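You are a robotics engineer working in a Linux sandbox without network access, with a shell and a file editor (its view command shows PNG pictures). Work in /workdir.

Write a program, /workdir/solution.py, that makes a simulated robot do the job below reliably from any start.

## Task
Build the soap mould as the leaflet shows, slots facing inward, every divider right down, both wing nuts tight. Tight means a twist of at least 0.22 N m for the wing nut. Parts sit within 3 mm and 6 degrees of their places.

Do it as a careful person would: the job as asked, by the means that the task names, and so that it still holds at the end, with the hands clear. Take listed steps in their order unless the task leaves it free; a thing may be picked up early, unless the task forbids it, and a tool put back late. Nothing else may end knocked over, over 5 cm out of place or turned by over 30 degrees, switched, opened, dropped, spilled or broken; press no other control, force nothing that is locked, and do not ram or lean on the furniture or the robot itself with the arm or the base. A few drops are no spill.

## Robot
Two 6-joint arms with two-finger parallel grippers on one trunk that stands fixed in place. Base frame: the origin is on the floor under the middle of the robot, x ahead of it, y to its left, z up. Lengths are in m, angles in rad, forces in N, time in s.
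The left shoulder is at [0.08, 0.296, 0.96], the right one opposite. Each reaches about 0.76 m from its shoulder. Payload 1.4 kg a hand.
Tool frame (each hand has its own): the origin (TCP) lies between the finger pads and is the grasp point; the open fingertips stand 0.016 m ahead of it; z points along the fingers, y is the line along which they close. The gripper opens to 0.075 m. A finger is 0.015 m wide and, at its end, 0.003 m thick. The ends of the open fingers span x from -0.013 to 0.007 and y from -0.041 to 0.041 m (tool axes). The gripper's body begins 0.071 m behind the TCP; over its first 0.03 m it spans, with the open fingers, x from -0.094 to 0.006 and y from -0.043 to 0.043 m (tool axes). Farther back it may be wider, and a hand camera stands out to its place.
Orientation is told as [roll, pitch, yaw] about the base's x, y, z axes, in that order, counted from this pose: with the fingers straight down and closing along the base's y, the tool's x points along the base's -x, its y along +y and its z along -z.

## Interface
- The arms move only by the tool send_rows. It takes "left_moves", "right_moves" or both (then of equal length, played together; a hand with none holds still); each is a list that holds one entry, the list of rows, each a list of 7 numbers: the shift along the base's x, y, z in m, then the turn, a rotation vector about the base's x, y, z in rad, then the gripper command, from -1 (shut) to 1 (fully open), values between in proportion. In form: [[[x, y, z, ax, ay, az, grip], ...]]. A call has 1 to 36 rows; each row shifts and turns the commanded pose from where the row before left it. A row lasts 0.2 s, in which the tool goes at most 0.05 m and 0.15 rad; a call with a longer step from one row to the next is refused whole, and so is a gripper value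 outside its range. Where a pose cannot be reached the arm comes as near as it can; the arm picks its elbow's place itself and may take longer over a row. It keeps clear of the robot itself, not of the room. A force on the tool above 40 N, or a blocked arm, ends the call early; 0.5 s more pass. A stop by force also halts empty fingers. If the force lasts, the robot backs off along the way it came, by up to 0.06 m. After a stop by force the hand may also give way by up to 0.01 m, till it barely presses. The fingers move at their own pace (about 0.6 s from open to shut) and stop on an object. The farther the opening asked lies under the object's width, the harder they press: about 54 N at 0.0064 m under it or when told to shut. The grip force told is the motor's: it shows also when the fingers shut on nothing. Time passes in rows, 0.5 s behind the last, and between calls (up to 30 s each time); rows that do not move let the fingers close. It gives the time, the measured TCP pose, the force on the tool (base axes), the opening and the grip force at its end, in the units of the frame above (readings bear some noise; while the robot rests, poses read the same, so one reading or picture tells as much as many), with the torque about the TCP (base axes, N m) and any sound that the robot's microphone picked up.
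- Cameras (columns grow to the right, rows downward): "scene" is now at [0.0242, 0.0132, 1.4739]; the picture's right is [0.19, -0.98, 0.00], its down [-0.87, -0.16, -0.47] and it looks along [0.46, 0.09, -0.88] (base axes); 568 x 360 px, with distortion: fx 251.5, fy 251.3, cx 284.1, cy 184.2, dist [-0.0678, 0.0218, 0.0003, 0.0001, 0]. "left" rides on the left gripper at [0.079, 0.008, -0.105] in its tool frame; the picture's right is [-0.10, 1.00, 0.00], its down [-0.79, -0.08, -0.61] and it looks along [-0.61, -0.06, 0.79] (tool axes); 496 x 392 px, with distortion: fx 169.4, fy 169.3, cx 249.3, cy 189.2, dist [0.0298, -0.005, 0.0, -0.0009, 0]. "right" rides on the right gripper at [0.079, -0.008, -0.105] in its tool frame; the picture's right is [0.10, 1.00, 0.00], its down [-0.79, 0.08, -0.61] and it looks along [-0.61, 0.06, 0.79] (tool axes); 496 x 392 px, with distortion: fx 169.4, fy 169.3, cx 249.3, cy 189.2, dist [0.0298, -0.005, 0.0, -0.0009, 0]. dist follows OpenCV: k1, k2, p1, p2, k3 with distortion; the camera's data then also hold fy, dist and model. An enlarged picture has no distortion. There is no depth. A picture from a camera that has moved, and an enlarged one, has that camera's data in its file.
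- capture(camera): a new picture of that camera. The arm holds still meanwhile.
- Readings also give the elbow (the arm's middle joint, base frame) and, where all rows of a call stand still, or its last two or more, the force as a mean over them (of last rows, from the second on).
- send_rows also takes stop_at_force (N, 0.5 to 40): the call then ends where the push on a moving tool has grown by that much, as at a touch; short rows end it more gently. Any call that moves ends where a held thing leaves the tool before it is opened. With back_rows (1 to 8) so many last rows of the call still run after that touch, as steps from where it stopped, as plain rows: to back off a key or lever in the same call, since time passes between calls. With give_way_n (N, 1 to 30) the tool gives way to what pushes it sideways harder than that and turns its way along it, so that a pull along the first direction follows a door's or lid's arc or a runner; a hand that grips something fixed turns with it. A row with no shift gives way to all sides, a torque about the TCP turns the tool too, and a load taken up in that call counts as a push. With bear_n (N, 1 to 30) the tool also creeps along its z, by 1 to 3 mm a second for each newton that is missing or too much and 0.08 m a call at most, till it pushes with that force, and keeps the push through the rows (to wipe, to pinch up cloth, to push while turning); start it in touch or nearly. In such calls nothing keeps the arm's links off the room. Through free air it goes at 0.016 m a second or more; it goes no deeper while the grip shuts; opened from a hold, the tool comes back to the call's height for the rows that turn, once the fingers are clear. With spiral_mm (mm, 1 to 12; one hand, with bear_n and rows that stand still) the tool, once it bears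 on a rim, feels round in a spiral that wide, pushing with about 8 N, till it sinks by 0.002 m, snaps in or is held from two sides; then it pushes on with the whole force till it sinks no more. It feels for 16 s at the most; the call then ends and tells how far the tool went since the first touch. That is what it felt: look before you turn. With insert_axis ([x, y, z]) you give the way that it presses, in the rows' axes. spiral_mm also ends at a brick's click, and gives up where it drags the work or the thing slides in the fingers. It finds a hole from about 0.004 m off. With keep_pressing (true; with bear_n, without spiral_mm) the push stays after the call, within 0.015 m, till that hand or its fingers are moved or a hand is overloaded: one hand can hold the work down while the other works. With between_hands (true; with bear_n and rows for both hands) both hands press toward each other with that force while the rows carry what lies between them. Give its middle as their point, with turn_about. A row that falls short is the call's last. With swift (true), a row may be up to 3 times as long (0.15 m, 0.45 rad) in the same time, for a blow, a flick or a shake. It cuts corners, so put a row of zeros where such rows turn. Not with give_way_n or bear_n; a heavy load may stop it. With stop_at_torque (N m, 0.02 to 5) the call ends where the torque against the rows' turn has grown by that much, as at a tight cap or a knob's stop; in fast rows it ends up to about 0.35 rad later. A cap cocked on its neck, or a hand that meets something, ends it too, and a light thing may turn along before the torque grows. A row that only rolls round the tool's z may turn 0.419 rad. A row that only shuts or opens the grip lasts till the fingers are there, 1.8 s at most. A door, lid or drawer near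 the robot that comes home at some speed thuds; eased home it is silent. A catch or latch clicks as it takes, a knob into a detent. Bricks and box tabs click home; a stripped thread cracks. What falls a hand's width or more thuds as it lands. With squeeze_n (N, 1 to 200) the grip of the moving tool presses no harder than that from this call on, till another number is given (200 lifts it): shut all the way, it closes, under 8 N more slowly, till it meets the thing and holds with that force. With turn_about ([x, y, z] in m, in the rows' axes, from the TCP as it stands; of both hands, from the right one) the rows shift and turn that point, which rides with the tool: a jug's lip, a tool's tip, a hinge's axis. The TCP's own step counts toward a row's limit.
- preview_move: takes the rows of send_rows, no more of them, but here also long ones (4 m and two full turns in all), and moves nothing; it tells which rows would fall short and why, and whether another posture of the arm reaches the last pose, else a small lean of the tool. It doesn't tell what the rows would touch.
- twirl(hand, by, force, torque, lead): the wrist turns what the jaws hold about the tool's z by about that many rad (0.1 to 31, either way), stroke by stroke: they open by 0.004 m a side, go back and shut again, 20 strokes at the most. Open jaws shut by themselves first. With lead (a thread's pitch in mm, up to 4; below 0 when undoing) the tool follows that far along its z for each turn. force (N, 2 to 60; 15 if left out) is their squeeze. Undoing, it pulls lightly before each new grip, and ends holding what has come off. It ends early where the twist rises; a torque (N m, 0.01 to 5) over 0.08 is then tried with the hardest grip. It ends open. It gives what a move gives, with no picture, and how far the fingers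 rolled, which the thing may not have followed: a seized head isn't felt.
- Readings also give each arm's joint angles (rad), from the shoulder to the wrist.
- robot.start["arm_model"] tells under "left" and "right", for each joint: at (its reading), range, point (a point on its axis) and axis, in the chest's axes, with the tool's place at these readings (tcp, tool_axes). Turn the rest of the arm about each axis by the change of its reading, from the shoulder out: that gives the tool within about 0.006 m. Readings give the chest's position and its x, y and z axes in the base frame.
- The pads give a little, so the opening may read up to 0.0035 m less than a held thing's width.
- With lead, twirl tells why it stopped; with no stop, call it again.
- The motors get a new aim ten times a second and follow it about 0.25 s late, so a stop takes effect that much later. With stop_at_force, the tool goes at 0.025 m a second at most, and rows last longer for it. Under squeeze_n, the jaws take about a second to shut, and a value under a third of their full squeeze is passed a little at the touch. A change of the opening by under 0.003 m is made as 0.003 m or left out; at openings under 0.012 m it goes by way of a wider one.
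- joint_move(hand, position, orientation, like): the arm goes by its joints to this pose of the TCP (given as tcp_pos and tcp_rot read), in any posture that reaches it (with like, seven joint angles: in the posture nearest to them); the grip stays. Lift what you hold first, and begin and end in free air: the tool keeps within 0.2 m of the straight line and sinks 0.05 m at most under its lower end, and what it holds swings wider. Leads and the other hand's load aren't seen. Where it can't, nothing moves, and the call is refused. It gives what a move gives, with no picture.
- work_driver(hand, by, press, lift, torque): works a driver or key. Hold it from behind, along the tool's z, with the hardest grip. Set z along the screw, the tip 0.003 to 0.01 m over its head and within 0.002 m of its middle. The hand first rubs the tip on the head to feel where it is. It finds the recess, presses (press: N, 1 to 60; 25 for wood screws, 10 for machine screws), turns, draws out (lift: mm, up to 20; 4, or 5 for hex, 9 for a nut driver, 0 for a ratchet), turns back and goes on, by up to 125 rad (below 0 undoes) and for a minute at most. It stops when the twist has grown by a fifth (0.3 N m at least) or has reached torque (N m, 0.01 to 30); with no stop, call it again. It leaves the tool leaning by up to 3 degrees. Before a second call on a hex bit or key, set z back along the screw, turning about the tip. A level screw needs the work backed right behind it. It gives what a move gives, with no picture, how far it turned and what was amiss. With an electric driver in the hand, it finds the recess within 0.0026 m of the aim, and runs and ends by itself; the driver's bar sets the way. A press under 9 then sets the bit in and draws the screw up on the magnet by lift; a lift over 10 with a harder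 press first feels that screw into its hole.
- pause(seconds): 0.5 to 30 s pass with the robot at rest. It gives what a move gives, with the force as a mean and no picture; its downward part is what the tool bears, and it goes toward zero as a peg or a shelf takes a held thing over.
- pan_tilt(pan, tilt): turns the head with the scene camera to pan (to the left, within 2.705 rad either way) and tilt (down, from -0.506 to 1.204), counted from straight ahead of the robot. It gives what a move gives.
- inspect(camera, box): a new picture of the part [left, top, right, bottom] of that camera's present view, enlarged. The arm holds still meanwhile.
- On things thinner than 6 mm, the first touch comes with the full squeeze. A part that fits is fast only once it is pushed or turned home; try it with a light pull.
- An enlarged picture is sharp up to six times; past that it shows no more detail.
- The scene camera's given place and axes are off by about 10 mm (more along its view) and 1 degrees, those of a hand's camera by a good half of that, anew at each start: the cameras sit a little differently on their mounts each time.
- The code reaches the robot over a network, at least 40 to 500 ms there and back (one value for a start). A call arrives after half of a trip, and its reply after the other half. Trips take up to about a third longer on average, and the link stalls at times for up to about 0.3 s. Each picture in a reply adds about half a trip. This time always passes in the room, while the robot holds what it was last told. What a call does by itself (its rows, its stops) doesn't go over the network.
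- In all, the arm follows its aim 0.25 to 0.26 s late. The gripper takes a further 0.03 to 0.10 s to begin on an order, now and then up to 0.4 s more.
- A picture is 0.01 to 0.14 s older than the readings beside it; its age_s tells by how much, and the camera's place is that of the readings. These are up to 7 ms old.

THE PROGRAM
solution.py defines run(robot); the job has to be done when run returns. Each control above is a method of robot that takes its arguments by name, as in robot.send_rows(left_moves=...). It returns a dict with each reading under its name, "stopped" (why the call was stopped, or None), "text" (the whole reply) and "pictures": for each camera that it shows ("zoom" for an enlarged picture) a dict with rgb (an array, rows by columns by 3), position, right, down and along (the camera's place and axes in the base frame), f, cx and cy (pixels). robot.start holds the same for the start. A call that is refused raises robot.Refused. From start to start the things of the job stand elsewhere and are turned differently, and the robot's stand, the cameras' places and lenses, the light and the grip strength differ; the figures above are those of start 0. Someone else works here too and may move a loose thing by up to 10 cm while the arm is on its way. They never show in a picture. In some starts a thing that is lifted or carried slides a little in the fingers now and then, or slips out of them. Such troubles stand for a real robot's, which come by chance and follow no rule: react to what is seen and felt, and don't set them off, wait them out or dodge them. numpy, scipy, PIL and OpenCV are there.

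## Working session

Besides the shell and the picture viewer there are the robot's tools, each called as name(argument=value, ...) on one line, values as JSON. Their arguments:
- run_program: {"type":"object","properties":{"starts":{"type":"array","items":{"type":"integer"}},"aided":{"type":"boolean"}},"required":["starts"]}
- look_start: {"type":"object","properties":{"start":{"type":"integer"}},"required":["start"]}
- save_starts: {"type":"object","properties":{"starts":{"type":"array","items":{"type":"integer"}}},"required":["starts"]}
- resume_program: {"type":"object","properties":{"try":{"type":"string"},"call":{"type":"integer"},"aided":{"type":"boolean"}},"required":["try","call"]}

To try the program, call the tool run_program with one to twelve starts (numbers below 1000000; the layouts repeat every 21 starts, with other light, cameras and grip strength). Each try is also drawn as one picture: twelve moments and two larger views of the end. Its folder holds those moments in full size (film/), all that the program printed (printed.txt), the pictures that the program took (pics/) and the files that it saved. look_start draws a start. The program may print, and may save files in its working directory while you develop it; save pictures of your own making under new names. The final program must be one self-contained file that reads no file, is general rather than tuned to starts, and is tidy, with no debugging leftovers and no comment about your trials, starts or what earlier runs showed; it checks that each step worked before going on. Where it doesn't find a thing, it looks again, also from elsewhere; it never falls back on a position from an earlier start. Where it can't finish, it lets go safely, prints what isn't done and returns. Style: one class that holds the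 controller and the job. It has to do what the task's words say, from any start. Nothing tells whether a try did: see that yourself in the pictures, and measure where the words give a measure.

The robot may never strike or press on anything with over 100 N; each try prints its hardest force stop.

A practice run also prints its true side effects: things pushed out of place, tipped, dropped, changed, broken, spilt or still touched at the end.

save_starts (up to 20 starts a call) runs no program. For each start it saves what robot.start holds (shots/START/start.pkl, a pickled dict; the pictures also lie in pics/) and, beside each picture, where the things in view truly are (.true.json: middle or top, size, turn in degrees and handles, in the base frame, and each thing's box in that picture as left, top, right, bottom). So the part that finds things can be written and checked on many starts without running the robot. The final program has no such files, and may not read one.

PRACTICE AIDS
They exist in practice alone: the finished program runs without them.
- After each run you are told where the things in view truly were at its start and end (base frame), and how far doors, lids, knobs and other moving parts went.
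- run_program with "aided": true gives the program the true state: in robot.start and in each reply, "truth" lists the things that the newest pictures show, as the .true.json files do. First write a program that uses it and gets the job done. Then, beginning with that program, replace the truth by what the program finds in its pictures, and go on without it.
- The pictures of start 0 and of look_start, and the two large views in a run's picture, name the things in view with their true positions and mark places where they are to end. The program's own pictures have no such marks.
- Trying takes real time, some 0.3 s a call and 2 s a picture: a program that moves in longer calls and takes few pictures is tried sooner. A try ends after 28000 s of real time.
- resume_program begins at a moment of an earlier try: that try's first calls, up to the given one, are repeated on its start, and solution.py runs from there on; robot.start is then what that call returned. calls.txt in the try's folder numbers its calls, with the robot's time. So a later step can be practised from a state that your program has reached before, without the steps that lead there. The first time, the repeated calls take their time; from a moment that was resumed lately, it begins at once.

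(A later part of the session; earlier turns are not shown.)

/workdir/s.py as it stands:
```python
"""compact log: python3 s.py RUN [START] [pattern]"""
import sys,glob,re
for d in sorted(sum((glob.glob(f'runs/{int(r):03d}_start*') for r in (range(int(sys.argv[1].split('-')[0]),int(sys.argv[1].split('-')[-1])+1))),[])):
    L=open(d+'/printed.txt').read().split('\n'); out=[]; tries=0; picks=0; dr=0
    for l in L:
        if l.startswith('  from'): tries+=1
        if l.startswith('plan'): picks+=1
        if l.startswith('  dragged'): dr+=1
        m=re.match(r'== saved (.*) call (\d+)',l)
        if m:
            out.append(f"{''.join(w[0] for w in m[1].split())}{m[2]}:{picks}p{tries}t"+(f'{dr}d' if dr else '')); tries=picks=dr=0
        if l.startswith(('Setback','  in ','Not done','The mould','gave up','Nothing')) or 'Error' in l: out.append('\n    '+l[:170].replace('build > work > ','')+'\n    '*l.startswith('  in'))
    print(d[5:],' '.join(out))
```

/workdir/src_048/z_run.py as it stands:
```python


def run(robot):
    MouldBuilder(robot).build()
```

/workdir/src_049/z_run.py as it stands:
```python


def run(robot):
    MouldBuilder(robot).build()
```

```bash
cd /workdir && cp -r src src_050 && wc -l src/* && python3 s.py 50 | head -150
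```

```text
   192 src/a_geom.py
    88 src/b_arm.py
   209 src/c_vision.py
   139 src/d_parts.py
   196 src/d_plan.py
   303 src/e_core.py
   204 src/f_find.py
   124 src/g_plan.py
   440 src/h_hand.py
   155 src/i_nut.py
    68 src/j_job.py
     4 src/z_run.py
  2122 total
050_start0 s98:0p0t b249:4p0t6d 
    Setback: the long side slipped out of the jaws. 
      in Runti wrapped > fit_in > insert > lower > line_up > travel > glide > send call 258 t 461.7
     t258:1p0t s317:0p0t b368:73p0t1d ls398:1p1t ls446:2p1t 
    Setback: the short end slipped out of the jaws. 
      in Runti wrapped > fit_in > insert > lower > line_up > travel > glide > send call 457 t 846.8
     t457:1p0t s510:0p0t se541:1p1t se577:1p2t ld609:1p1t 
    Setback: the cross divider slipped out of the jaws. 
      in Runti wrapped > fit_in > insert > lower > line_up > travel > glide > send call 619 t 1136.6
     t619:1p0t s673:0p0t
050_start1 s100:0p0t b227:3p0t5d ls256:1p1t ls290:1p1t 
    Setback: the short end slipped out of the jaws. 
      in Runti wrapped > fit_in > insert > lower > line_up > travel > glide > send call 300 t 644.4
     t300:1p0t s357:0p0t se400:43p1t se432:1p1t ld462:1p1t 
    Setback: the cross divider slipped out of the jaws. 
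      in Runti wrapped > fit_in > insert > lower > line_up > travel > glide > send call 472 t 1035.9
     t472:1p0t s525:0p0t cd569:43p1t cd596:1p1t cd625:1p1t cb652:1p1t cb704:1p4t 
    Setback: the wing nut is no longer in its place. 
      in Runti fasten > wrapped > start_nut > set_aside > fetch > pick > approach call 707 t 1548.7
     t707:1p0t s749:0p0t 
    Setback: the wing nut slipped out of the jaws. 
      in Runti fasten > wrapped > start_nut > lower > line_up > travel > glide > send call 778 t 1692.6
     t778:2p0t s816:0p0t 
    Setback: the wing nut is not where it seemed to be. 
      in Runti fasten > wrapped > start_nut > set_aside > fetch > make_sure call 834 t 1799.4
     t834:0p0t1d s876:0p0t wn1052:1p1t
050_start10 s97:0p0t b195:2p0t4d ls226:1p1t ls259:1p1t 
    Setback: the short end slipped out of the jaws. 
      in Runti wrapped > fit_in > insert > lower > line_up > travel > glide > send call 270 t 443.1
     t270:1p0t s323:0p0t se354:1p1t se387:1p1t ld458:1p3t2d 
    Setback: the cross divider slipped out of the jaws. 
      in Runti wrapped > fit_in > insert > lower > line_up > travel > glide > send call 471 t 777.6
     t471:1p0t 
    Setback: a cross divider is nowhere to be seen. 
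      in Runti recover > search_table call 575 t 914.6
     t575:0p0t 
    Setback: a cross divider is nowhere to be seen. 
      in Runti recover > search_table call 675 t 1051.8
     t675:0p0t 
    Setback: a cross divider is nowhere to be seen. 
      in Runti recover > search_table call 775 t 1189.2
     t775:0p0t 
    Setback: a cross divider is nowhere to be seen. 
      in Runti recover > search_table call 875 t 1325.3
     t875:0p0t 
    Setback: a cross divider is nowhere to be seen. 
      in Runti recover > search_table call 975 t 1461.6
     t975:0p0t
050_start11 s98:0p0t b219:2p0t6d ls247:1p1t ls277:1p1t se307:1p1t se336:1p1t ld374:1p2t 
    Setback: the cross divider slipped out of the jaws. 
      in Runti wrapped > fit_in > insert > lower > line_up > travel > glide > send call 385 t 757.6
     t385:1p0t s439:0p0t cd484:34p1t cd512:1p1t cd543:1p1t 
    Setback: the clamp bar slipped out of the jaws. 
      in Runti wrapped > fit_in > insert > lower > line_up > travel > glide > send call 554 t 1101.5
     t554:1p0t s601:0p0t cb629:1p1t cb702:2p2t2d 
    Setback: the wing nut slipped out of the jaws. 
      in Runti fasten > wrapped > start_nut > lower > line_up > travel > glide > send call 755 t 1488.0
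     t755:3p0t s794:0p0t
050_start14 s97:0p0t b236:3p0t6d 
    Setback: the long side slipped out of the jaws. 
      in Runti wrapped > fit_in > insert > lower > line_up > travel > glide > send call 245 t 454.9
     t245:1p0t s310:0p0t 
    Setback: the long side slipped out of the jaws. 
      in Runti wrapped > fit_in > insert > lower > feel_in > settle > slide > glide > send call 326 t 598.7
     t326:1p0t s392:0p0t ls431:1p2t ls463:1p1t 
    Setback: the short end slipped out of the jaws. 
      in Runti wrapped > fit_in > insert > lower > line_up > travel > glide > send call 474 t 867.6
     t474:1p0t s634:0p0t 
    Setback: the short end is no longer in its place. 
      in Runti wrapped > fit_in > fetch > pick > approach call 640 t 1204.0
     t640:1p0t s704:0p0t se763:3p2t se794:1p1t ld848:1p4t 
    Setback: the cross divider slipped out of the jaws. 
      in Runti wrapped > fit_in > insert > lower > line_up > travel > glide > send call 861 t 1630.1
     t861:1p0t s922:0p0t 
    Setback: the jaws did not shut on the cross divider. 
      in Runti wrapped > fit_in > fetch > pick call 930 t 1751.6
     t930:1p0t s1014:0p0t 
    Setback: the cross divider is no longer in its place. 
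      in Runti wrapped > fit_in > fetch > pick > approach call 1017 t 1910.8
     t1017:1p0t
050_start16 s97:0p0t b209:2p0t5d ls239:1p1t ls270:1p1t se312:1p2t se359:2p1t 
    Setback: the long divider slipped out of the jaws. 
      in Runti wrapped > fit_in > insert > lower > line_up > travel > glide > send call 371 t 688.0
     t371:1p0t s433:0p0t ld480:31p1t cd509:1p1t cd538:1p1t cd568:1p1t 
    Setback: the clamp bar is no longer in its place. 
      in Runti wrapped > fit_in > fetch > pick > approach call 574 t 1089.8
     t574:1p0t s626:0p0t cb657:1p1t cb714:2p2t1d 
    Setback: the wing nut slipped out of the jaws. 
      in Runti fasten > wrapped > start_nut > lower > line_up > travel > glide > send call 747 t 1408.8
     t747:2p0t s788:0p0t
050_start18 s97:0p0t b181:2p0t4d ls209:1p1t ls239:1p1t 
    Setback: the short end slipped out of the jaws. 
      in Runti wrapped > fit_in > insert > lower > line_up > travel > glide > send call 249 t 395.5
     t249:1p0t s310:0p0t 
    Setback: the jaws did not get round the short end. 
      in Runti wrapped > fit_in > fetch > pick > approach call 317 t 510.3
     t317:1p0t s376:0p0t se422:36p1t se459:1p2t 
    Setback: the long divider slipped out of the jaws. 
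      in Runti wrapped > fit_in > insert > lower > line_up > travel > glide > send call 470 t 781.7
     t470:1p0t s523:0p0t ld552:1p1t 
    Setback: the cross divider slipped out of the jaws. 
      in Runti wrapped > fit_in > insert > lower > line_up > travel > glide > send call 563 t 923.7
     t563:1p0t s616:0p0t
050_start2 s97:0p0t b206:2p0t5d ls237:1p1t ls267:1p1t se297:1p1t se348:2p1t 
    Setback: the long divider slipped out of the jaws. 
      in Runti wrapped > fit_in > insert > lower > line_up > travel > glide > send call 360 t 635.2
     t360:1p0t s421:0p0t ld451:1p1t cd482:1p1t cd513:1p1t cd545:1p1t 
    Setback: the clamp bar slipped out of the jaws. 
      in Runti wrapped > fit_in > insert > lower > line_up > travel > glide > send call 556 t 984.0
     t556:1p0t s603:0p0t cb635:1p1t cb665:1p1t 
    Setback: the wing nut is no longer in its place. 
      in Runti fasten > wrapped > start_nut > set_aside > fetch > pick > approach call 671 t 1177.5
     t671:1p0t s714:0p0t 
    Setback: the wing nut slipped out of the jaws. 
      in Runti fasten > wrapped > start_nut > lower > line_up > travel > glide > send call 746 t 1310.2
     t746:2p0t s785:0p0t wn977:1p1t
050_start3 s98:0p0t b233:2p0t7d ls262:1p1t ls293:1p1t se330:1p2t se387:1p4t 
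    Setback: the long divider slipped out of the jaws. 
      in Runti wrapped > fit_in > insert > lower > line_up > travel > glide > send call 397 t 660.0
     t397:1p0t s578:0p0t 
    Setback: the long divider is no longer in its place. 
      in Runti wrapped > fit_in > fetch > pick > approach call 583 t 975.2
     t583:1p0t s766:0p0t ld803:1p2t 
    Setback: the cross divider slipped out of the jaws. 
      in Runti wrapped > fit_in > insert > lower > line_up > travel > glide > send call 816 t 1385.4
     t816:1p0t s870:0p0t 
    Setback: the cross divider slipped out of the jaws. 
      in Runti wrapped > fit_in > fetch > hold_out > travel > glide > send call 882 t 1514.1
     t882:36p0t s933:0p0t
050_start4 s98:0p0t b283:5p0t7d 
    Setback: the long side slipped out of the jaws. 
      in Runti wrapped > fit_in > insert > lower > line_up > travel > glide > send call 293 t 544.5
     t293:1p0t s365:0p0t b453:3p0t2d 
    Setback: the long side slipped out of the jaws. 
      in Runti wrapped > fit_in > fetch > pick > slide > glide > send call 460 t 873.9
     t460:1p0t s529:0p0t b529:0p0t ls559:1p1t ls589:1p1t se644:1p4t se675:1p1t 
    Setback: the long divider slipped out of the jaws. 
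      in Runti wrapped > fit_in > insert > lower > line_up > travel > glide > send call 685 t 1300.3
     t685:1p0t s746:0p0t 
    Setback: the long divider is no longer in its place. 
      in Runti wrapped > fit_in > fetch > rake > drag > approach call 752 t 1421.8
     t752:0p0t s813:0p0t 
    Setback: the long divider is no longer in its place. 
      in Runti wrapped > fit_in > fetch > pick > approach call 816 t 1538.6
     t816:1p0t s879:0p0t 
    Setback: the long divider is no longer in its place. 
      in Runti wrapped > fit_in > fetch > pick > approach call 881 t 1654.4
     t881:1p0t s942:0p0t 
    Setback: the long divider is not where it seemed to be. 
      in Runti wrapped > fit_in > fetch > make_sure call 964 t 1802.6Exception ignored on flushing sys.stdout:
BrokenPipeError: [Errno 32] Broken pipe
```

```bash
cd /workdir && export OMP_NUM_THREADS=1 && python3 build.py && wc -l solution.py && awk 'length>120' solution.py && python3 names.py; grep -nE "DEBUG|REPORT|SAVE|TROUBLE|LAG|truth|open\(|pickle|import " solution.py; grep -n "print(" solution.py; cat build.py
```

```text
2091 solution.py
unused most in make_shape
unused index in make_shape
unused first in make_shape
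unused ticks in spaced
unused sight in close_in
unused cuts in jaws
unused way in jaws
unused hands in pinches
unused count in patches
unused x in map_table
unused y in map_table
unused near in locate
unused rest in locate
unused start in slide
unused loads in things
unused best in calibrate
unused base in misfit
unused guess in choose
unused spin in ways_in
unused space in spots
unused bones in beside_holder
unused narrow in plan
unused onward in plan
unused corners in rake
unused blocked in rake
unused space in choose_way
unused other in watch
unused placed in free_seats
missing attrs set() unused methods {'__init__', 'build'}
unused globals ['_']
2:from contextlib import suppress
3:from functools import lru_cache
4:from itertools import product
5:from types import SimpleNamespace as Record
7:import cv2
8:import numpy as np
9:from numpy.linalg import inv, norm
10:from scipy.optimize import least_squares
11:from scipy.spatial import ConvexHull
12:from scipy.spatial.distance import cdist
13:from scipy.spatial.transform import Rotation
14:from scipy.stats import siegelslopes
689:def footprint(points, margin=0.0):
789:    behind, bare = footprint(box(0.6, 1, -0.4, 0.4, 0, 0)), cv2.blur(shares[GREEN][0], (200, 30))
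817:    near = free & footprint(apply(place, first.shape.middle)[None], 0.04)
1147:        self.top = footprint(apply(corner, box(0, 1, 0, TABLE_WIDTH, 0, 0)))
1148:        self.ground = self.top & footprint(box(0, 0.8, -ASIDE, ASIDE, 0, 0))
1149:        self.ground &= ~footprint(apply(leaflet, box(-0.21, 0.21, -0.095, 0.4, 0, 0)))
1179:        taken = np.any([footprint(apply(thing.pose, thing.shape.corners)) for thing in known], 0)
1189:                misses = misses + footprint(apply(part.pose, part.shape.middle)[None], 0.03)
1382:            blocked |= footprint(apply(frame, shape.corners), 0.025 * (shape is BASE))
1507:            self.trails[part.shape.name] |= self.ground & footprint(ends[:, :3, 3], 0.12)
1636:        blocked = np.any([footprint(apply(frame, shape.corners), 0.02) for shape, frame in self.things(part)], 0)
1639:        swept = [(blocked & footprint(np.vstack([corners, corners + 0.06 * each]))).sum() for each in ways]
1677:        space = space_round(np.any([footprint(apply(part.pose, part.shape.corners)) for part in rack], 0))
1719:        self.reserved = np.any([footprint(apply(frame, BASE.corners), 0.025) for frame in way], 0)
1721:            in_the_way = (self.reserved & footprint(apply(part.pose, part.shape.corners))).any()
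2073:                print(f"Setback: {trouble}.")
2085:            print(f"Not done: {', '.join(left) or 'the whole mould'}.")
2087:            print("The mould is built.")
import sys,glob,ast
src=''.join(open(f).read() for f in sorted(glob.glob('/workdir/src/[a-y]_*.py')))
if len(sys.argv)>1:
    src+=open('/workdir/x/dbg.py').read()+open(sys.argv[1]).read()
else:
    drop=set()
    for n in ast.walk(ast.parse(src)):
        if isinstance(n,ast.Expr) and isinstance(n.value,ast.Call) and getattr(n.value.func,'id','') in ('DEBUG','REPORT','SAVE','TROUBLE','LAG'):
            drop|=set(range(n.lineno,n.end_lineno+1))
    src=''.join(l for i,l in enumerate(src.splitlines(True),1) if i not in drop)+open('/workdir/src/z_run.py').read()
open('/workdir/solution.py','w').write(src)
compile(src,'solution.py','exec')
```

```bash
cd /workdir && sed -n 1,640p solution.py
```

```text
"""Builds the guest soap mould with two arms, guided by the hand cameras."""
from contextlib import suppress
from functools import lru_cache
from itertools import product
from types import SimpleNamespace as Record

import cv2
import numpy as np
from numpy.linalg import inv, norm
from scipy.optimize import least_squares
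from scipy.spatial import ConvexHull
from scipy.spatial.distance import cdist
from scipy.spatial.transform import Rotation
from scipy.stats import siegelslopes

MM = 1e-3
DEG = np.pi / 180
TABLE, TABLE_WIDTH = 0.74, 1.28
TABLE_GREEN = np.array([98.0, 115.0, 90.0])
UP = np.array([0.0, 0.0, 1.0])
FINGERS_DOWN = np.diag([-1.0, 1.0, -1.0])
GREEN, GREY, WHITE, LIGHT, DARK, GOLD, PURPLE, PALE = (1 << bit for bit in range(8))
COLOURS = (GREEN, GREY, WHITE, LIGHT, DARK, GOLD, PURPLE)
ALSO_LOOKS = {GOLD: LIGHT | WHITE, WHITE: PALE, LIGHT: PALE}
Setback = RuntimeError


# ------------------------------------------------------------------ poses

def turn(vector):
    """Rotation matrix of a rotation vector, or of each of many."""
    vector = np.asarray(vector, float)
    return cv2.Rodrigues(vector)[0] if vector.ndim == 1 else Rotation.from_rotvec(vector).as_matrix()


def turn_of(matrix):
    """Rotation vector of a rotation matrix or a pose."""
    return Rotation.from_matrix(matrix[..., :3, :3]).as_rotvec()


def unit(v):
    return v / np.maximum(norm(v, axis=-1, keepdims=True), 1e-12)


def pose(place=(0, 0, 0), axes=np.eye(3)):
    result = np.zeros(np.broadcast_shapes(np.shape(place)[:-1], axes.shape[:-2]) + (4, 4))
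    result[..., :3, :3], result[..., :3, 3], result[..., 3, 3] = axes, place, 1
    return result


def level(x, y, z, yaw=0.0):
    """Upright pose."""
    return pose((x, y, z), turn(UP * yaw))


def yaw_of(frame):
    return np.arctan2(frame[1, 0], frame[0, 0])


def wrap(angle, period=2 * np.pi):
    return (angle + period / 2) % period - period / 2


def apply(frame, points):
    return np.asarray(points) @ frame[:3, :3].T + frame[:3, 3]


def moved(frame, shift=(0, 0, 0), spin=(0, 0, 0)):
    """The pose shifted, and turned about its own origin, in the outer axes."""
    return pose(frame[:3, 3] + shift, turn(spin) @ frame[:3, :3])


def raised(frames, height):
    return pose(UP * height) @ frames


def about(point, spin, shift=(0, 0, 0)):
    """The motion that turns about a point and then shifts."""
    return pose(np.add(point, shift), turn(spin)) @ pose(np.negative(point))


def gap(start, end):
    """Shift and turn that lead from one pose to another, in the outer axes."""
    spin = turn_of(end[..., :3, :3] @ start[..., :3, :3].swapaxes(-1, -2))
    return np.concatenate([end[..., :3, 3] - start[..., :3, 3], spin], -1)


def distance(start, end):
    """How far two poses of a hand are apart; a turn counts as its arc at the wrist."""
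    step = gap(start, end)
    return max(norm(step[:3]), 0.15 * norm(step[3:]))


# ------------------------------------------------------------------ shapes

def box(x0, x1, y0, y1, z0, z1):
    return np.array([[x, y, z] for x in (x0, x1) for y in (y0, y1) for z in (z0, z1)], float)


def upright_plate(outline, half):
    return np.array([[x, y, z] for x, z in outline for y in (-half, half)], float)


def rod(x, radius, z0, z1, sides=16):
    angles = np.arange(sides) * 2 * np.pi / sides
    radius *= (1 + 1 / np.cos(np.pi / sides)) / 2
    return np.array([[x + radius * np.cos(a), radius * np.sin(a), z] for a in angles for z in (z0, z1)])


def hull_planes(corners):
    planes = ConvexHull(corners).equations
    return planes[np.sort(np.unique(planes.round(6) + 0.0, axis=0, return_index=True)[1])]


def depth_in(planes, points):
    """How deep each point lies in a union of convex solids; negative outside."""
    heights = points @ planes[..., :3].reshape(-1, 3).T + planes[..., 3].ravel()
    return -heights.reshape(len(points), *planes.shape[:2]).max(2).min(1)


def make_shape(name, colour, solids, rings=(), metal=(), step=3.0):
    """A union of convex solids (corners in mm) with points sampled along its edges.

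    rings are rims of holes as (z, radius, side); metal names the solids of no set colour.
    """
    faces = [hull_planes(corners) for corners in solids]
    most = max(map(len, faces))
    planes = np.array([np.vstack([f] + [f[:1]] * (most - len(f))) for f in faces])
    rows = []
    for index, (corners, face) in enumerate(zip(solids, faces)):
        touches = np.abs(corners @ face[:, :3].T + face[:, 3]) < 1e-3
        for a, b in zip(*np.tril_indices(len(face), -1)):
            ends = np.flatnonzero(touches[:, a] & touches[:, b])
            if len(ends) > 1:
                first, run = corners[ends[0]], corners[ends[-1]] - corners[ends[0]]
                count = max(1, round(norm(run) / step))
                rows += [np.r_[first + t * run, unit(run), face[a, :3], face[b, :3], index]
                         for t in (np.arange(count) + 0.5) / count]
    rows = np.array(rows)
    at, along, one, two, source = np.split(rows, [3, 6, 9, 12], 1)
    corner = (one * two).sum(1)
    filled = [depth_in(planes, at + 0.05 * way) > 0 for way in (one + two, one - two, two - one)]
    filled[1:] = [np.where(np.abs(corner) > 0.05, filled[0], f) for f in filled[1:]]
    convex = ~(filled[0] | filled[1] | filled[2])
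    keep = convex | (filled[0] & (filled[1] != filled[2]))
    out = unit(np.where(convex[:, None], one + two, np.where(filled[1][:, None], two - one, one - two)))
    table = np.c_[at * MM, along, one, two, out, convex, corner > 0.8, np.isin(source[:, 0], metal)][keep]
    for z, radius, side in rings:
        for a in np.arange(16) * np.pi / 8:
            spoke = np.array([np.cos(a), np.sin(a), 0])
            row = np.r_[(radius * spoke + z * UP) * MM, np.cross(UP, spoke), np.tile(side * UP, 3), 0, 0, 0]
            table = np.vstack([table, row])
    planes[..., 3] *= MM
    corners = np.vstack(solids) * MM
    low, high = corners.min(0), corners.max(0)
    return Record(name=name, colour=colour, planes=planes, solids=[s * MM for s in solids],
                  corners=corners, low=low, high=high, middle=(low + high) / 2,
                  at=table[:, 0:3], along=table[:, 3:6], one=table[:, 6:9], two=table[:, 9:12], out=table[:, 12:15],
                  convex=table[:, 15] > 0, round=table[:, 16] > 0, metal=table[:, 17] > 0)


def crossed(shape, points, eye):
    """Which of the lines from the points to the eye pass through the shape (all in its frame)."""
    result = np.zeros(len(points), bool)
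    run = eye - points
    run[np.abs(run) < 1e-12] = 1e-12
    a, b = (shape.low - points) / run, (shape.high - points) / run
    near = np.flatnonzero(np.minimum(a, b).max(1).clip(0) < np.maximum(a, b).min(1).clip(None, 1))
    if len(near):
        normals = shape.planes[..., :3].reshape(-1, 3).T
        size = (len(near), *shape.planes.shape[:2])
        height = (points[near] @ normals).reshape(size) + shape.planes[..., 3]
        slope = (run[near] @ normals).reshape(size)
        slope[np.abs(slope) < 1e-12] = 1e-12
        cut = -height / slope
        enter, leave = np.where(slope < 0, cut, 0).max(2), np.where(slope > 0, cut, 1).min(2)
        result[near] = (enter.clip(0) < leave.clip(None, 1)).any(1)
    return result


def clearance(one, one_pose, two, two_pose, beyond=0.03):
    """About how far two shapes are apart, up to a bound; negative where they overlap."""
    result = beyond
    apart = norm(apply(one_pose, one.middle) - apply(two_pose, two.middle))
    if apart > beyond + norm(one.high - one.middle) + norm(two.high - two.middle):
        return result
    for solid, frame, other, place in ((one, one_pose, two, two_pose), (two, two_pose, one, one_pose)):
        points = apply(inv(frame) @ place, other.at)
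        points = points[((points > solid.low - result) & (points < solid.high + result)).all(1)]
        if len(points):
            result = min(result, -depth_in(solid.planes, points).max())
    return result


# ------------------------------------------------------------------ arms

JOINT_AXES = np.eye(3)[[2, 1, 1, 1, 2, 0]]
STRAIGHT = np.array([0, 0, np.pi / 2, 0, np.pi / 2, 0])
REAL_JOINTS = [0, 1, 3, 4, 5, 6]
HAND_LINE = np.array([(-0.044, 0, -0.06, 1), (0, 0, 0, 1), (0.08, 0, -0.105, 1)])
TRUNK_ROOM = np.array([0.082, 0.025, 0.06])
ELBOW_ROOM = 0.165
INWARD = 64 * DEG


def make_chain(model, chest):
    """An arm's links in the posture with a level forearm, from which all joint angles are counted here."""
    now, ranges, points, axes = (np.array(model[key], float)[REAL_JOINTS] for key in ("at", "range", "point", "axis"))
    points, axes, carry = points + chest, unit(axes), np.eye(4)
    for k in range(6):
        points[k], axes[k] = apply(carry, points[k]), carry[:3, :3] @ axes[k]
        carry = pose(points[k], turn(axes[k] * (STRAIGHT[k] - now[k]))) @ pose(-points[k]) @ carry
    sign = np.sign((axes * JOINT_AXES).sum(1))
    points[:, 1], points[4:, 0], points[4:, 2] = points[0, 1], points[4, 0], points[3, 2]
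    tcp = apply(carry, np.array(model["tcp"]) + chest)
    tool = pose((tcp[0], points[0, 1], tcp[2]), (carry[:3, :3] @ np.array(model["tool_axes"]).T).round())
    limits = np.sort((ranges - STRAIGHT[:, None]) * sign[:, None], 1)
    limits[0] = limits[0].clip(*np.sort(np.sign(points[0, 1]) * np.array([-INWARD, np.pi])))
    return Record(points=points, tool=tool, limits=limits, read_limits=limits)


def forward(chain, angles):
    """The tool's pose for one or many postures."""
    result = chain.tool
    for k in range(5, -1, -1):
        spin = turn(np.multiply.outer(angles[..., k], JOINT_AXES[k]))
        result = pose(chain.points[k] - spin @ chain.points[k], spin) @ result
    return result


def inverse(chain, tools):
    """Joint angles for one or many tool poses, and how far they stay from the arm's limits and the trunk (rad)."""
    root, shoulder, elbow, wrist, centre = chain.points[:5]
    axes = tools[..., :3, :3] @ chain.tool[:3, :3].T
    reach = tools[..., :3, 3] - axes @ (chain.tool[:3, 3] - centre)
    x, y = reach[..., 0] - root[0], reach[..., 1] - root[1]
    swing = np.arctan2(y, x)
    cos, sin = np.cos(swing)[..., None], np.sin(swing)[..., None]
    ahead, aside = cos * axes[..., 0, :] + sin * axes[..., 1, :], cos * axes[..., 1, :] - sin * axes[..., 0, :]
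    pitch = np.arctan2(-axes[..., 2, 0], ahead[..., 0])
    pitch = np.where(pitch < -np.pi / 2, pitch + 2 * np.pi, pitch)
    bend, roll = np.arcsin(aside[..., 0].clip(-1, 1)), np.arctan2(-aside[..., 2], aside[..., 1])
    upper, lower = (complex(*link[[0, 2]]) for link in (elbow - shoulder, wrist - elbow))
    span = (np.hypot(x, y) + root[0] - shoulder[0] + 1j * (reach[..., 2] - shoulder[2])
            - (centre[0] - wrist[0]) * np.exp(-1j * pitch))
    fold = (np.abs(span) ** 2 - abs(upper) ** 2 - abs(lower) ** 2) / (2 * abs(upper) * abs(lower))
    third = np.arccos(fold.clip(-1, 1)) + np.angle(lower / upper)
    second = np.angle((upper + lower * np.exp(-1j * third)) / span)
    angles = np.stack([swing, second, third, pitch - second - third, bend, roll], -1)
    room = np.minimum(angles - chain.limits[:, 0], chain.limits[:, 1] - angles).min(-1)
    x, y, z = np.moveaxis(tools[..., :3, :] @ HAND_LINE.T, -2, 0)
    shelf = norm(np.clip([x - 0.15, np.abs(y) - 0.43, z - 0.87], 0, None), axis=0)
    foot = norm([x - root[0], np.abs(y) - abs(root[1]), (z - shoulder[2]).clip(0)], axis=0) - 0.05
    return angles, np.min([room, 3 * (0.99 - np.abs(fold)), 20 * (np.minimum(shelf, foot) - TRUNK_ROOM).min(-1)], 0)


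def skeleton(chain, angles):
    """Points along an arm's middle line: 12 from the elbow to the wrist, then on to the fingers and the camera."""
    joints = [apply(forward(chain, angles * (np.arange(6) < k)) @ inv(chain.tool), chain.points[k]) for k in (2, 3, 4)]
    ends = np.vstack([joints, HAND_LINE @ forward(chain, angles)[:3].T])
    return np.linspace(ends[:-1], ends[1:], 6, axis=1).reshape(-1, 3)


def elbow_room(one, two):
    """By how much two skeletons are farther apart than the robot wants them; only their hands may meet."""
    distances = cdist(one, two)
    return min(distances[:12].min(), distances[:, :12].min()) - ELBOW_ROOM


def spaced(chain, postures, shift, spin):
    """Postures along a path through the given ones, at most a shift and a spin apart, closer at its ends."""
    fine = np.vstack([postures[:1]] + [np.linspace(a, b, 2 + int(np.abs(b - a).max() / 0.03))[1:]
                                       for a, b in zip(postures, postures[1:])])
    tools = forward(chain, fine)
    steps = gap(tools[:-1], tools[1:])
    clock = np.r_[0, np.maximum(norm(steps[:, :3], axis=1) / shift, norm(steps[:, 3:], axis=1) / spin).cumsum()]
    pace = np.ones(int(np.ceil(clock[-1])) + 1)
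    pace[[0, -1]] = 0.5
    ticks = pace.cumsum() * clock[-1] / pace.sum()
    return np.array([np.interp(ticks, clock, column) for column in fine.T]).T


# ------------------------------------------------------------------ pictures

def table_colour(image, guess):
    """The colour of the green table top in a picture; a little of it tells only its brightness."""
    r, g, b = np.moveaxis(image / guess, 2, 0)
    table = (r < 1.11 * g) & (b < 1.13 * g) & (g > 0.35)
    if table.mean() > 0.25:
        return np.median(image[table], 0)
    return guess * np.median(g[table]) if table.mean() > 0.05 else guess


def classify(image, table):
    """Flags for each pixel the colours it may have. The table's colour sets the white balance."""
    r, g, b = np.moveaxis((cv2.GaussianBlur(image, (0, 0), 0.6) + 2) / (table + 2) * (0.78, 1, 0.795), 2, 0)
    bright = np.maximum(np.maximum(r, g), b)
    rich = 1 - np.minimum(np.minimum(r, g), b) / bright
    hue = np.arctan2(g - b, r - g) / DEG
    glaring = (image[..., :2].min(2) > 228) & (image[..., 2] < 232)
    green = (hue > 112) & (rich > 0.14) & ~glaring
    grey = (rich < 0.27) & (bright < 0.7) & ~(green & (hue > 122))
    flags = {GREEN: green,
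             GREY: cv2.morphologyEx(grey.astype(np.uint8), cv2.MORPH_OPEN, np.ones((5, 5))),
             WHITE: (rich < 0.17) & (bright > 0.7) & ~green | (image.min(2) > 213),
             PALE: (rich < 0.33) & (bright > 0.7) & ~green,
             LIGHT: (hue > 47) & (hue < 90) & (rich > 0.2) & (rich < 0.64) & (bright > 0.5) | glaring & (rich > 0.15),
             DARK: (hue > 10) & (hue < 49) & (rich > 0.17),
             GOLD: (hue > 47) & (hue < 105) & (rich > 0.57),
             PURPLE: (hue > -100) & (hue < -5) & (rich > 0.12)}
    return sum(mask.astype(np.uint8) * np.uint8(colour) for colour, mask in flags.items())


def make_view(picture, table):
    """An undistorted and labelled picture with its pinhole data; table is a guess at the table's colour."""
    rgb, f, centre = picture["rgb"], picture["f"], np.array([picture["cx"], picture["cy"]], float)
    if "dist" in picture:
        lens = np.array([[f, 0, centre[0]], [0, picture["fy"], centre[1]], [0, 0, 1]])
        ideal = np.array([[f, 0, centre[0]], [0, f, centre[1]], [0, 0, 1]])
< truncated lines 320-386 >
...[:, 2:-2], slope[:, 3:-1]
    own = labels & (shape.colour | ALSO_LOOKS.get(shape.colour, 0)) > 0
    grey = (labels & GREY > 0) & ~own
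    inner, outer = own[:, :-6] | own[:, 1:-5], labels[:, 6:] & shape.colour > 0
    covered = grey[:, :-6] | grey[:, 6:]
    right = np.where(outline[:, None], inner & ~outer, inner | outer) & ~covered | shape.metal[index, None]
    weight = np.where((here > before) & (here >= after) & (here > 6) & right, (here / 30).clip(0, 1), 0)
    fine = (0.5 * (before - after) / (before - 2 * here + after).clip(None, -1e-6)).clip(-0.5, 0.5)
    return Record(view=view, index=index, normal=normal, weight=weight, counts=outline & ~covered[:, reach],
                  found=steps[3:-3] + fine + (pixels * normal).sum(1)[:, None])


def narrowing(pixels):
    """Search reaches that close in from an error of so many pixels."""
    return [round(reach) for reach in min(pixels, 50) * 0.62 ** np.arange(6) if reach > 4.5] + [4, 3, 2, 2]


def close_in(views, camera, doubt, bodies, covers, reaches, close):
    """Moves the camera and the bodies until their edges lie on those of the pictures.

    doubt is the covariance of the camera's pose. A body has a shape, a pose, and a slack for each shift and
    turn in its own axes; a held one is posed in the camera's frame, as are the covers, which only hide things.
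    Only outlines are sought until the reach is down to close.
    Each body is given its match (the share of its outline found), its support (the points found) and a score.
    """
    start, rest = camera, [body.pose for body in bodies]
    prior = np.diag(np.concatenate([np.zeros(6)] + [1 / np.square(body.slack) for body in bodies]))
    prior[:6, :6] = inv(doubt)

    def frame_of(body):
        return body.pose if body.held else inv(camera) @ body.pose

    for reach in reaches:
        scene = [(body.shape, frame_of(body)) for body in bodies]
        searches = []
        for k, (shape, frame) in enumerate(scene):
            sight = edges_in_sight(shape, frame, scene + list(covers))
            searches += [(k, s) for view in views
                         if (s := search_edges(view, shape, frame, sight, reach, reach <= close))]
        for _ in range(3):
            drift = np.concatenate([gap(start, camera)] +
                                   [gap(np.eye(4), inv(r) @ body.pose) for r, body in zip(rest, bodies)])
            matrix, pull = prior.copy(), -prior @ drift
            tally = np.zeros((len(bodies), 5))
            for k, s in searches:
                body, frame, rows = bodies[k], frame_of(bodies[k]), np.arange(len(s.index))
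                local = body.shape.at[s.index]
                points = apply(frame, local)
                scale = s.view.f / points[:, 2].clip(0.01)
                noise = np.hypot(max(0.7, reach / 2.5), 0.15 * MM * scale)
                misses = s.found - (project(s.view, points) * s.normal).sum(1)[:, None]
                weights = s.weight * np.exp(-0.5 * (misses / noise[:, None]) ** 2)
                best = weights.argmax(1)
                s.miss, s.trust = misses[rows, best], weights[rows, best]
                good = (s.weight[rows, best] > 0) & (np.abs(s.miss) < 1.5 * noise)
                tally[k] += (good & s.counts).sum(), s.counts.sum(), good.sum(), len(good), (s.trust - 0.3).sum()
                push = np.c_[s.normal, -(s.normal * points[:, :2]).sum(1) * scale / s.view.f] * scale[:, None]
                outer, inner = push @ camera[:3, :3].T, push @ frame[:3, :3]
                s.slopes = np.c_[-outer, -np.cross(points @ camera[:3, :3].T, outer), inner, np.cross(local, inner)]
                s.slopes[:, :6] *= not body.held
                slots = np.r_[0:6, 6 + 6 * k:12 + 6 * k]
                weighted = s.slopes.T * (s.trust / (2 * noise) ** 2)
                matrix[np.ix_(slots, slots)] += weighted @ s.slopes
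                pull[slots] += weighted @ s.miss
            step = np.linalg.solve(matrix, pull).reshape(-1, 6)
            camera = moved(camera, step[0, :3], step[0, 3:])
            for body, change in zip(bodies, step[1:]):
                body.pose = body.pose @ pose(change[:3], turn(change[3:]))
    for body, (found, *counts) in zip(bodies, tally):
        body.outline, body.support, body.edges, body.score = counts
        body.match = found / max(body.outline, 1)
    return Record(camera=camera, bodies=bodies, tally=tally.sum(0), searches=searches)


def fit(views, camera, doubt, bodies, covers=(), reaches=(12, 8, 6, 4, 3, 2, 2)):
    """Closes in by the outlines and, if that leaves many edges out, by all edges. The better result counts."""
    results = []
    for close in (4, np.inf):
        copies = [Record(**vars(body)) for body in bodies]
        results.append(close_in(views, camera, doubt, copies, covers, reaches, close))
        if results[0].tally[2] > 0.85 * results[0].tally[3]:
            break
    best = max(results, key=lambda result: result.tally[4])
    for body, fitted in zip(bodies, best.bodies):
        vars(body).update(vars(fitted))
    return best


def made_out(bodies):
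    """Whether some fitted bodies, taken together, are really in the pictures."""
    support, edges = np.sum([(body.support, body.edges) for body in bodies], 0)
    outlined = sum((body.match - (0.35 if body.shape.colour == GOLD else 0.55)) * body.outline for body in bodies) > 0
    return support >= 25 and (outlined or support > 0.58 * edges)


def silhouette(view, shape, frame, shrink=1):
    """Mask of the pixels that a shape covers, in the picture reduced by a factor."""
    mask = np.zeros(-(-view.size[::-1] // shrink), np.uint8)
    for corners in shape.solids:
        points = apply(frame, corners)
        if points[:, 2].min() > 0.01:
            pixels = (project(view, points) / shrink).clip(-5000, 5000)
            cv2.fillConvexPoly(mask, cv2.convexHull((8 * pixels).round().astype(np.int32)), 1, shift=3)
    return mask


# ------------------------------------------------------------------ the hand and the parts (sizes in mm)

BOTH = (1, -1)
HALF_TURN = level(0, 0, 0, np.pi)


@lru_cache(None)
def jaws(opening):
    """The two fingers, in the tool's frame."""
    cuts = ((16, -4.7, 2.8, 0, 2), (-1, -22.6, 5.6, 0.8, 2.8), (-15, -31, 8.8, 0.8, 2.8), (-28, -39.6, 14.6, 0.8, 2.8),
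            (-46, -95, 20, 0.8, 16), (-68, -95, 24, 0.8, 20))
    solids = [np.array([[x, way * (opening / 2 + y), z] for z, far, thick, inner, thin in pair
                        for x, y in ((7, inner), (7, thick), (far, inner), (far, thin))])
              for way in BOTH for pair in zip(cuts, cuts[1:])]
    return make_shape("jaws", GREY, solids, step=2.0)


WRIST = make_shape("wrist", GREY, [box(-94, 6, -52, 52, -101, -68), rod(-44, 36, -240, -101, 8),
                                   box(60, 100, -28, 28, -126, -84), box(6, 80, -14, 14, -130, -100)], step=8.0)

BASE = make_shape("base", DARK, [rod(110 * way, 3.85, 22, 88) for way in BOTH] +
                  [box(-135, 135, -75, 75, 4, 14), box(-135, 135, -46.3, 46.3, 14, 22)] +
                  [box(-135, 135, 59.7 * way, 75 * way, 14, 22) for way in BOTH] +
                  [box(122.7 * end, 135 * end, 46.3 * way, 59.7 * way, 14, 22) for end in BOTH for way in BOTH],
                  metal=(0, 1))
SIDE = make_shape("long side", LIGHT, [box(-122, 122, -6, 2, 0, 48), box(-122, 122, 2, 6, 0, 8)] +
                  [box(a * way, b * way, 2, 6, 8, 48)
                   for a, b in ((2.7, 41.8), (47.2, 86.3), (97.7, 122)) for way in BOTH])
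END = make_shape("short end", LIGHT, [box(-50, 50, -5, 1, 0, 40)] +
                 [box(2.7 * way, 50 * way, 1, 5, 0, 40) for way in BOTH], step=2.0)
SPINE = make_shape("long divider", WHITE, [box(-90, 90, -2, 2, 0, 17.5)] +
                   [box(a * way, b * way, -2, 2, 17.5, 36) for a, b in ((2.7, 41.8), (47.2, 90)) for way in BOTH])
CROSS = make_shape("cross divider", PURPLE, [box(-50, 50, -2, 2, 18.5, 36)] +
                   [upright_plate(((-16, 36), (-14, 54), (14, 54), (16, 36)), 2)] +
                   [box(2.7 * way, 50 * way, -2, 2, 0, 18.5) for way in BOTH], step=2.0)
BAR = make_shape("clamp bar", DARK, [box(-68, 68, -9, 9, 6, 16)] +
                 [box(60 * way, 68 * way, -9, 9, 0, 6) for way in BOTH], rings=[(16, 4.6, 1), (6, 4.6, -1)], step=2.0)
WING = np.array([(6.2, 2.2), (11.7, 3.7), (18.65, 12.5), (18.1, 18.3), (13.9, 19.3), (6.2, 10.6)])
NUT = make_shape("wing nut", GOLD, [np.vstack([rod(0, 7.5, 0, 9.3), rod(0, 6.75, 10.2, 10.2)[::2]])] +
                 [upright_plate(WING * (way, 1), 1.55) for way in BOTH], rings=[(10.2, 4.3, 1), (0, 4.3, -1)], step=1.2)
BLOCK = make_shape("divider block", LIGHT, [box(-35, 35, -61, 61, 0, 6)] +
                   [box(-35, 35, max(y - 14.3, -61), min(y + 14.3, 61), 6, 14) for y in (-68, -34, 0, 34, 68)])
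EASEL = ((-97, 0), (97, 0), (0, 270), (50, 270))
LEAFLET = make_shape("leaflet", WHITE, [np.array([[x, y, z] for x in (-210, 210) for y, z in EASEL])], step=10.0)
FLOOR = make_shape("floor", DARK, [box(-1000, 0, -1500, 1500, -2, -1)], step=500.0)


def look_alikes(shape, frames, yaws, slides=(0,)):
    """Poses of a shape, each turned about its middle by some yaws and slid along its length."""
    return [about(apply(frame, shape.middle), UP * yaw, slide * frame[:3, 0]) @ frame
            for frame, yaw, slide in product(frames, yaws, slides)]


def resting(shape, quarter):
    """The pose of a shape that lies on the origin, rolled by so many quarter turns about its length."""
    frame = pose(axes=turn([quarter * np.pi / 2, 0, 0]))
    return moved(frame, (*-apply(frame, shape.middle)[:2], -apply(frame, shape.corners)[:, 2].min()))


def leaning(shape):
    """Poses over the origin for a shape that has fallen on something: at any height, slope and roll."""
    frames = [pose(UP * height * MM, turn([0, slope * DEG, 0])) @ resting(shape, eighth / 2)
              for height, slope, eighth in product(range(0, 67, 11), range(-36, 37, 12), range(8))]
    return [frame for frame in frames if apply(frame, shape.corners)[:, 2].min() > -5 * MM]


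for kind, quarters in ((BLOCK, [0]), (SIDE, [0, 1, 3]), (END, [0, 1, 3]), (SPINE, [1, 0]), (CROSS, [1, 0]),
                       (BAR, [0, 1, 2]), (NUT, [1, 0, 1.3])):
    kind.rests = [resting(kind, quarter) for quarter in quarters]
    kind.yaws = np.radians([0, 180] if kind.colour == LIGHT else [0])
    kind.slides = np.array([0] if kind in (BLOCK, NUT) else [0, -12, 12, -24, 24, -36, 36]) * MM
NUT.yaws = np.radians([0, 180, *range(30, 180, 30), *range(210, 360, 30)])
BASE.rests, BASE.yaws, BASE.slides = [np.eye(4)], np.zeros(1), np.zeros(1)
WALLS = (SIDE, END)
PLATES = (*WALLS, SPINE, CROSS)
LOOSE = (*PLATES, BAR, NUT)
RACK = [(SPINE, level(0, 0.051, 0.006))] + [(CROSS, level(0, y, 0.006)) for y in (0.017, -0.017, -0.051)]

FIXED = np.full(6, 1e-5)
PLAY = np.array([0.7 * MM, 0.4 * MM, 0.4 * MM, 0.7 * DEG, 0.2 * DEG, 0.2 * DEG])
IN_RACK = PLAY * (4, 1, 1, 3, 1, 1)
ON_THREAD = np.array([0.3 * MM, 0.3 * MM, 0.4 * MM, 0.3 * DEG, 0.3 * DEG, 8 * DEG])
ROCKING = np.array([0.01 * MM, 0.5 * MM, 0.01 * MM, 4 * DEG, 0.01 * DEG, 2 * DEG])
IN_HAND = np.array([1.5 * MM, 0.6 * MM, 0.3 * MM, 0.6 * DEG, 0.2 * DEG, 0.6 * DEG])
SLIPPED = np.array([4 * MM, 1 * MM, 4 * MM, 1.5 * DEG, 3 * DEG, 1.5 * DEG])
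TUMBLED = np.array([5 * MM, 5 * MM, 5 * MM, 12 * DEG, 6 * DEG, 6 * DEG])
SINKING = np.array([1.5 * MM, 0.6 * MM, 4 * MM, 0.7 * DEG, 2 * DEG, 0.3 * DEG])


def pinches(width, places, tilts, facing=np.eye(3), pad=(1, 16), spare=24, sink=0, squeeze=200):
    """Grasps across a width, with the pad's point (tool x, z) at each of the places (x, y, z, cost) on a part.

    A positive tilt leans the hand toward its camera. The jaws first open wider by spare, and are set down
    deeper by sink, so that they feel the table.
    """
    hands = [facing @ turn(UP * flip) @ turn([0, -tilt * DEG, 0]) for flip in (0, np.pi) for tilt in tilts]
    return [Record(tool=pose(np.multiply(place, MM), axes @ FINGERS_DOWN) @ pose((-pad[0] * MM, 0, -pad[1] * MM)),
                   width=width * MM, opening=(width + spare) * MM, cost=cost, sink=sink * MM, squeeze=squeeze)
            for *place, cost in places for axes in hands]


def both_ways(z, costs):
    return [(x, 0, z, cost) for offset, cost in costs.items() for x in {offset, -offset}]


TILTS = (-30, -20, -10, 0, 10, 20, 30, 38, 45)
SIDE.grasps = pinches(12, both_ways(30, {0: 0, 25: 0, 55: 0.1, 72: 0.5}), TILTS)
END.grasps = pinches(10, both_ways(25, {0: 0, 20: 0.1, 28: 0.2, 38: 0.8}), TILTS)
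SPINE.grasps = pinches(4, both_ways(21, {22: 0, 65: 0.5}), TILTS, spare=20)
CROSS.grasps = pinches(4, both_ways(40, {0: 0}), TILTS, spare=20)
BAR.grasps = pinches(18, both_ways(10, {0: 0, 22: 0.1, 45: 0.8}), TILTS)
BAR.grasps += pinches(18, both_ways(12, {22: 4}), TILTS[-3:])
for kind, width, height, face, offset in ((SIDE, 48, 24, 5, 55), (END, 40, 20, 4, 36), (SPINE, 36, 18, 1, 65),
                                          (CROSS, 36, 18, 1, 38), (BAR, 10, 11, 0, 42)):
    for way, end in product(BOTH, BOTH):  # by its edges, where it has fallen over, with room for the other hand
        kind.grasps += [grasp for grasp in pinches(width, [(end * offset, way * face, height, 0)], TILTS,
                                                   turn([way * np.pi / 2, 0, 0]), spare=22, sink=4 * bool(face))
                        if end * apply(grasp.tool, (-0.01, 0, -0.03))[0] > (offset - 13) * MM]
BAR.grasps += pinches(18, both_ways(14, {42: 0}), [-30], turn([np.pi, 0, 0]))
NUT.grasps = pinches(37, [(0, 0, 14, 0)], range(-130, 131, 5), turn(UP * np.pi / 2),
                     pad=(1, 13), spare=16, sink=4, squeeze=20)
TURNING = pinches(15, [(0, 0, 5.5, 0)], [0], pad=(1, 13), spare=20, sink=4)
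NUT.grasps += TURNING
BASE.grasps = [grasp for yaw in range(0, 180, 15)
               for grasp in pinches(8, both_ways(44, {110: 0}), TILTS[2:], turn(UP * yaw * DEG), pad=(0, 5), spare=30)]
for kind in (SIDE, END, SPINE, CROSS, BAR):
    for grasp in kind.grasps:  # the camera should see the end of the part that lies under it
        x, _, z = apply(inv(grasp.tool), kind.corners).T
        grasp.cost += min(3, 100 * max(0, (x - 0.15 * z).max() - 0.075))

SIDE.seats = [level(0, -0.053, 0.014), level(0, 0.053, 0.014, np.pi)]
END.seats = [level(0.092 * way, 0, 0.022, way * np.pi / 2) for way in BOTH]
SPINE.seats = [level(0, 0, 0.022)]
CROSS.seats = [level(x, 0, 0.022, np.pi / 2) for x in (0.0445, 0, -0.0445)]
BAR.seats = [level(0.11 * way, 0, 0.056, np.pi / 2) for way in BOTH]
NUT.seats = [level(0.11 * way, 0, 0.072) for way in BOTH]
SIDE.drop, END.drop, SPINE.drop, CROSS.drop, BAR.drop, NUT.drop = 0.008, 0.04, 0.04, 0.04, 0.026, 0.016


# ------------------------------------------------------------------ finding things on the table

CELL = 2 * MM
CORNER = np.array([0.1, -0.7])
CELLS = (700, 420)
LAYER, LAYERS = 4 * MM, 18
STEADY = np.diag([2 * MM] * 3 + [0.3 * DEG] * 3) ** 2
ROUGH = np.diag([20 * MM] * 3 + [3.5 * DEG] * 3) ** 2
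```

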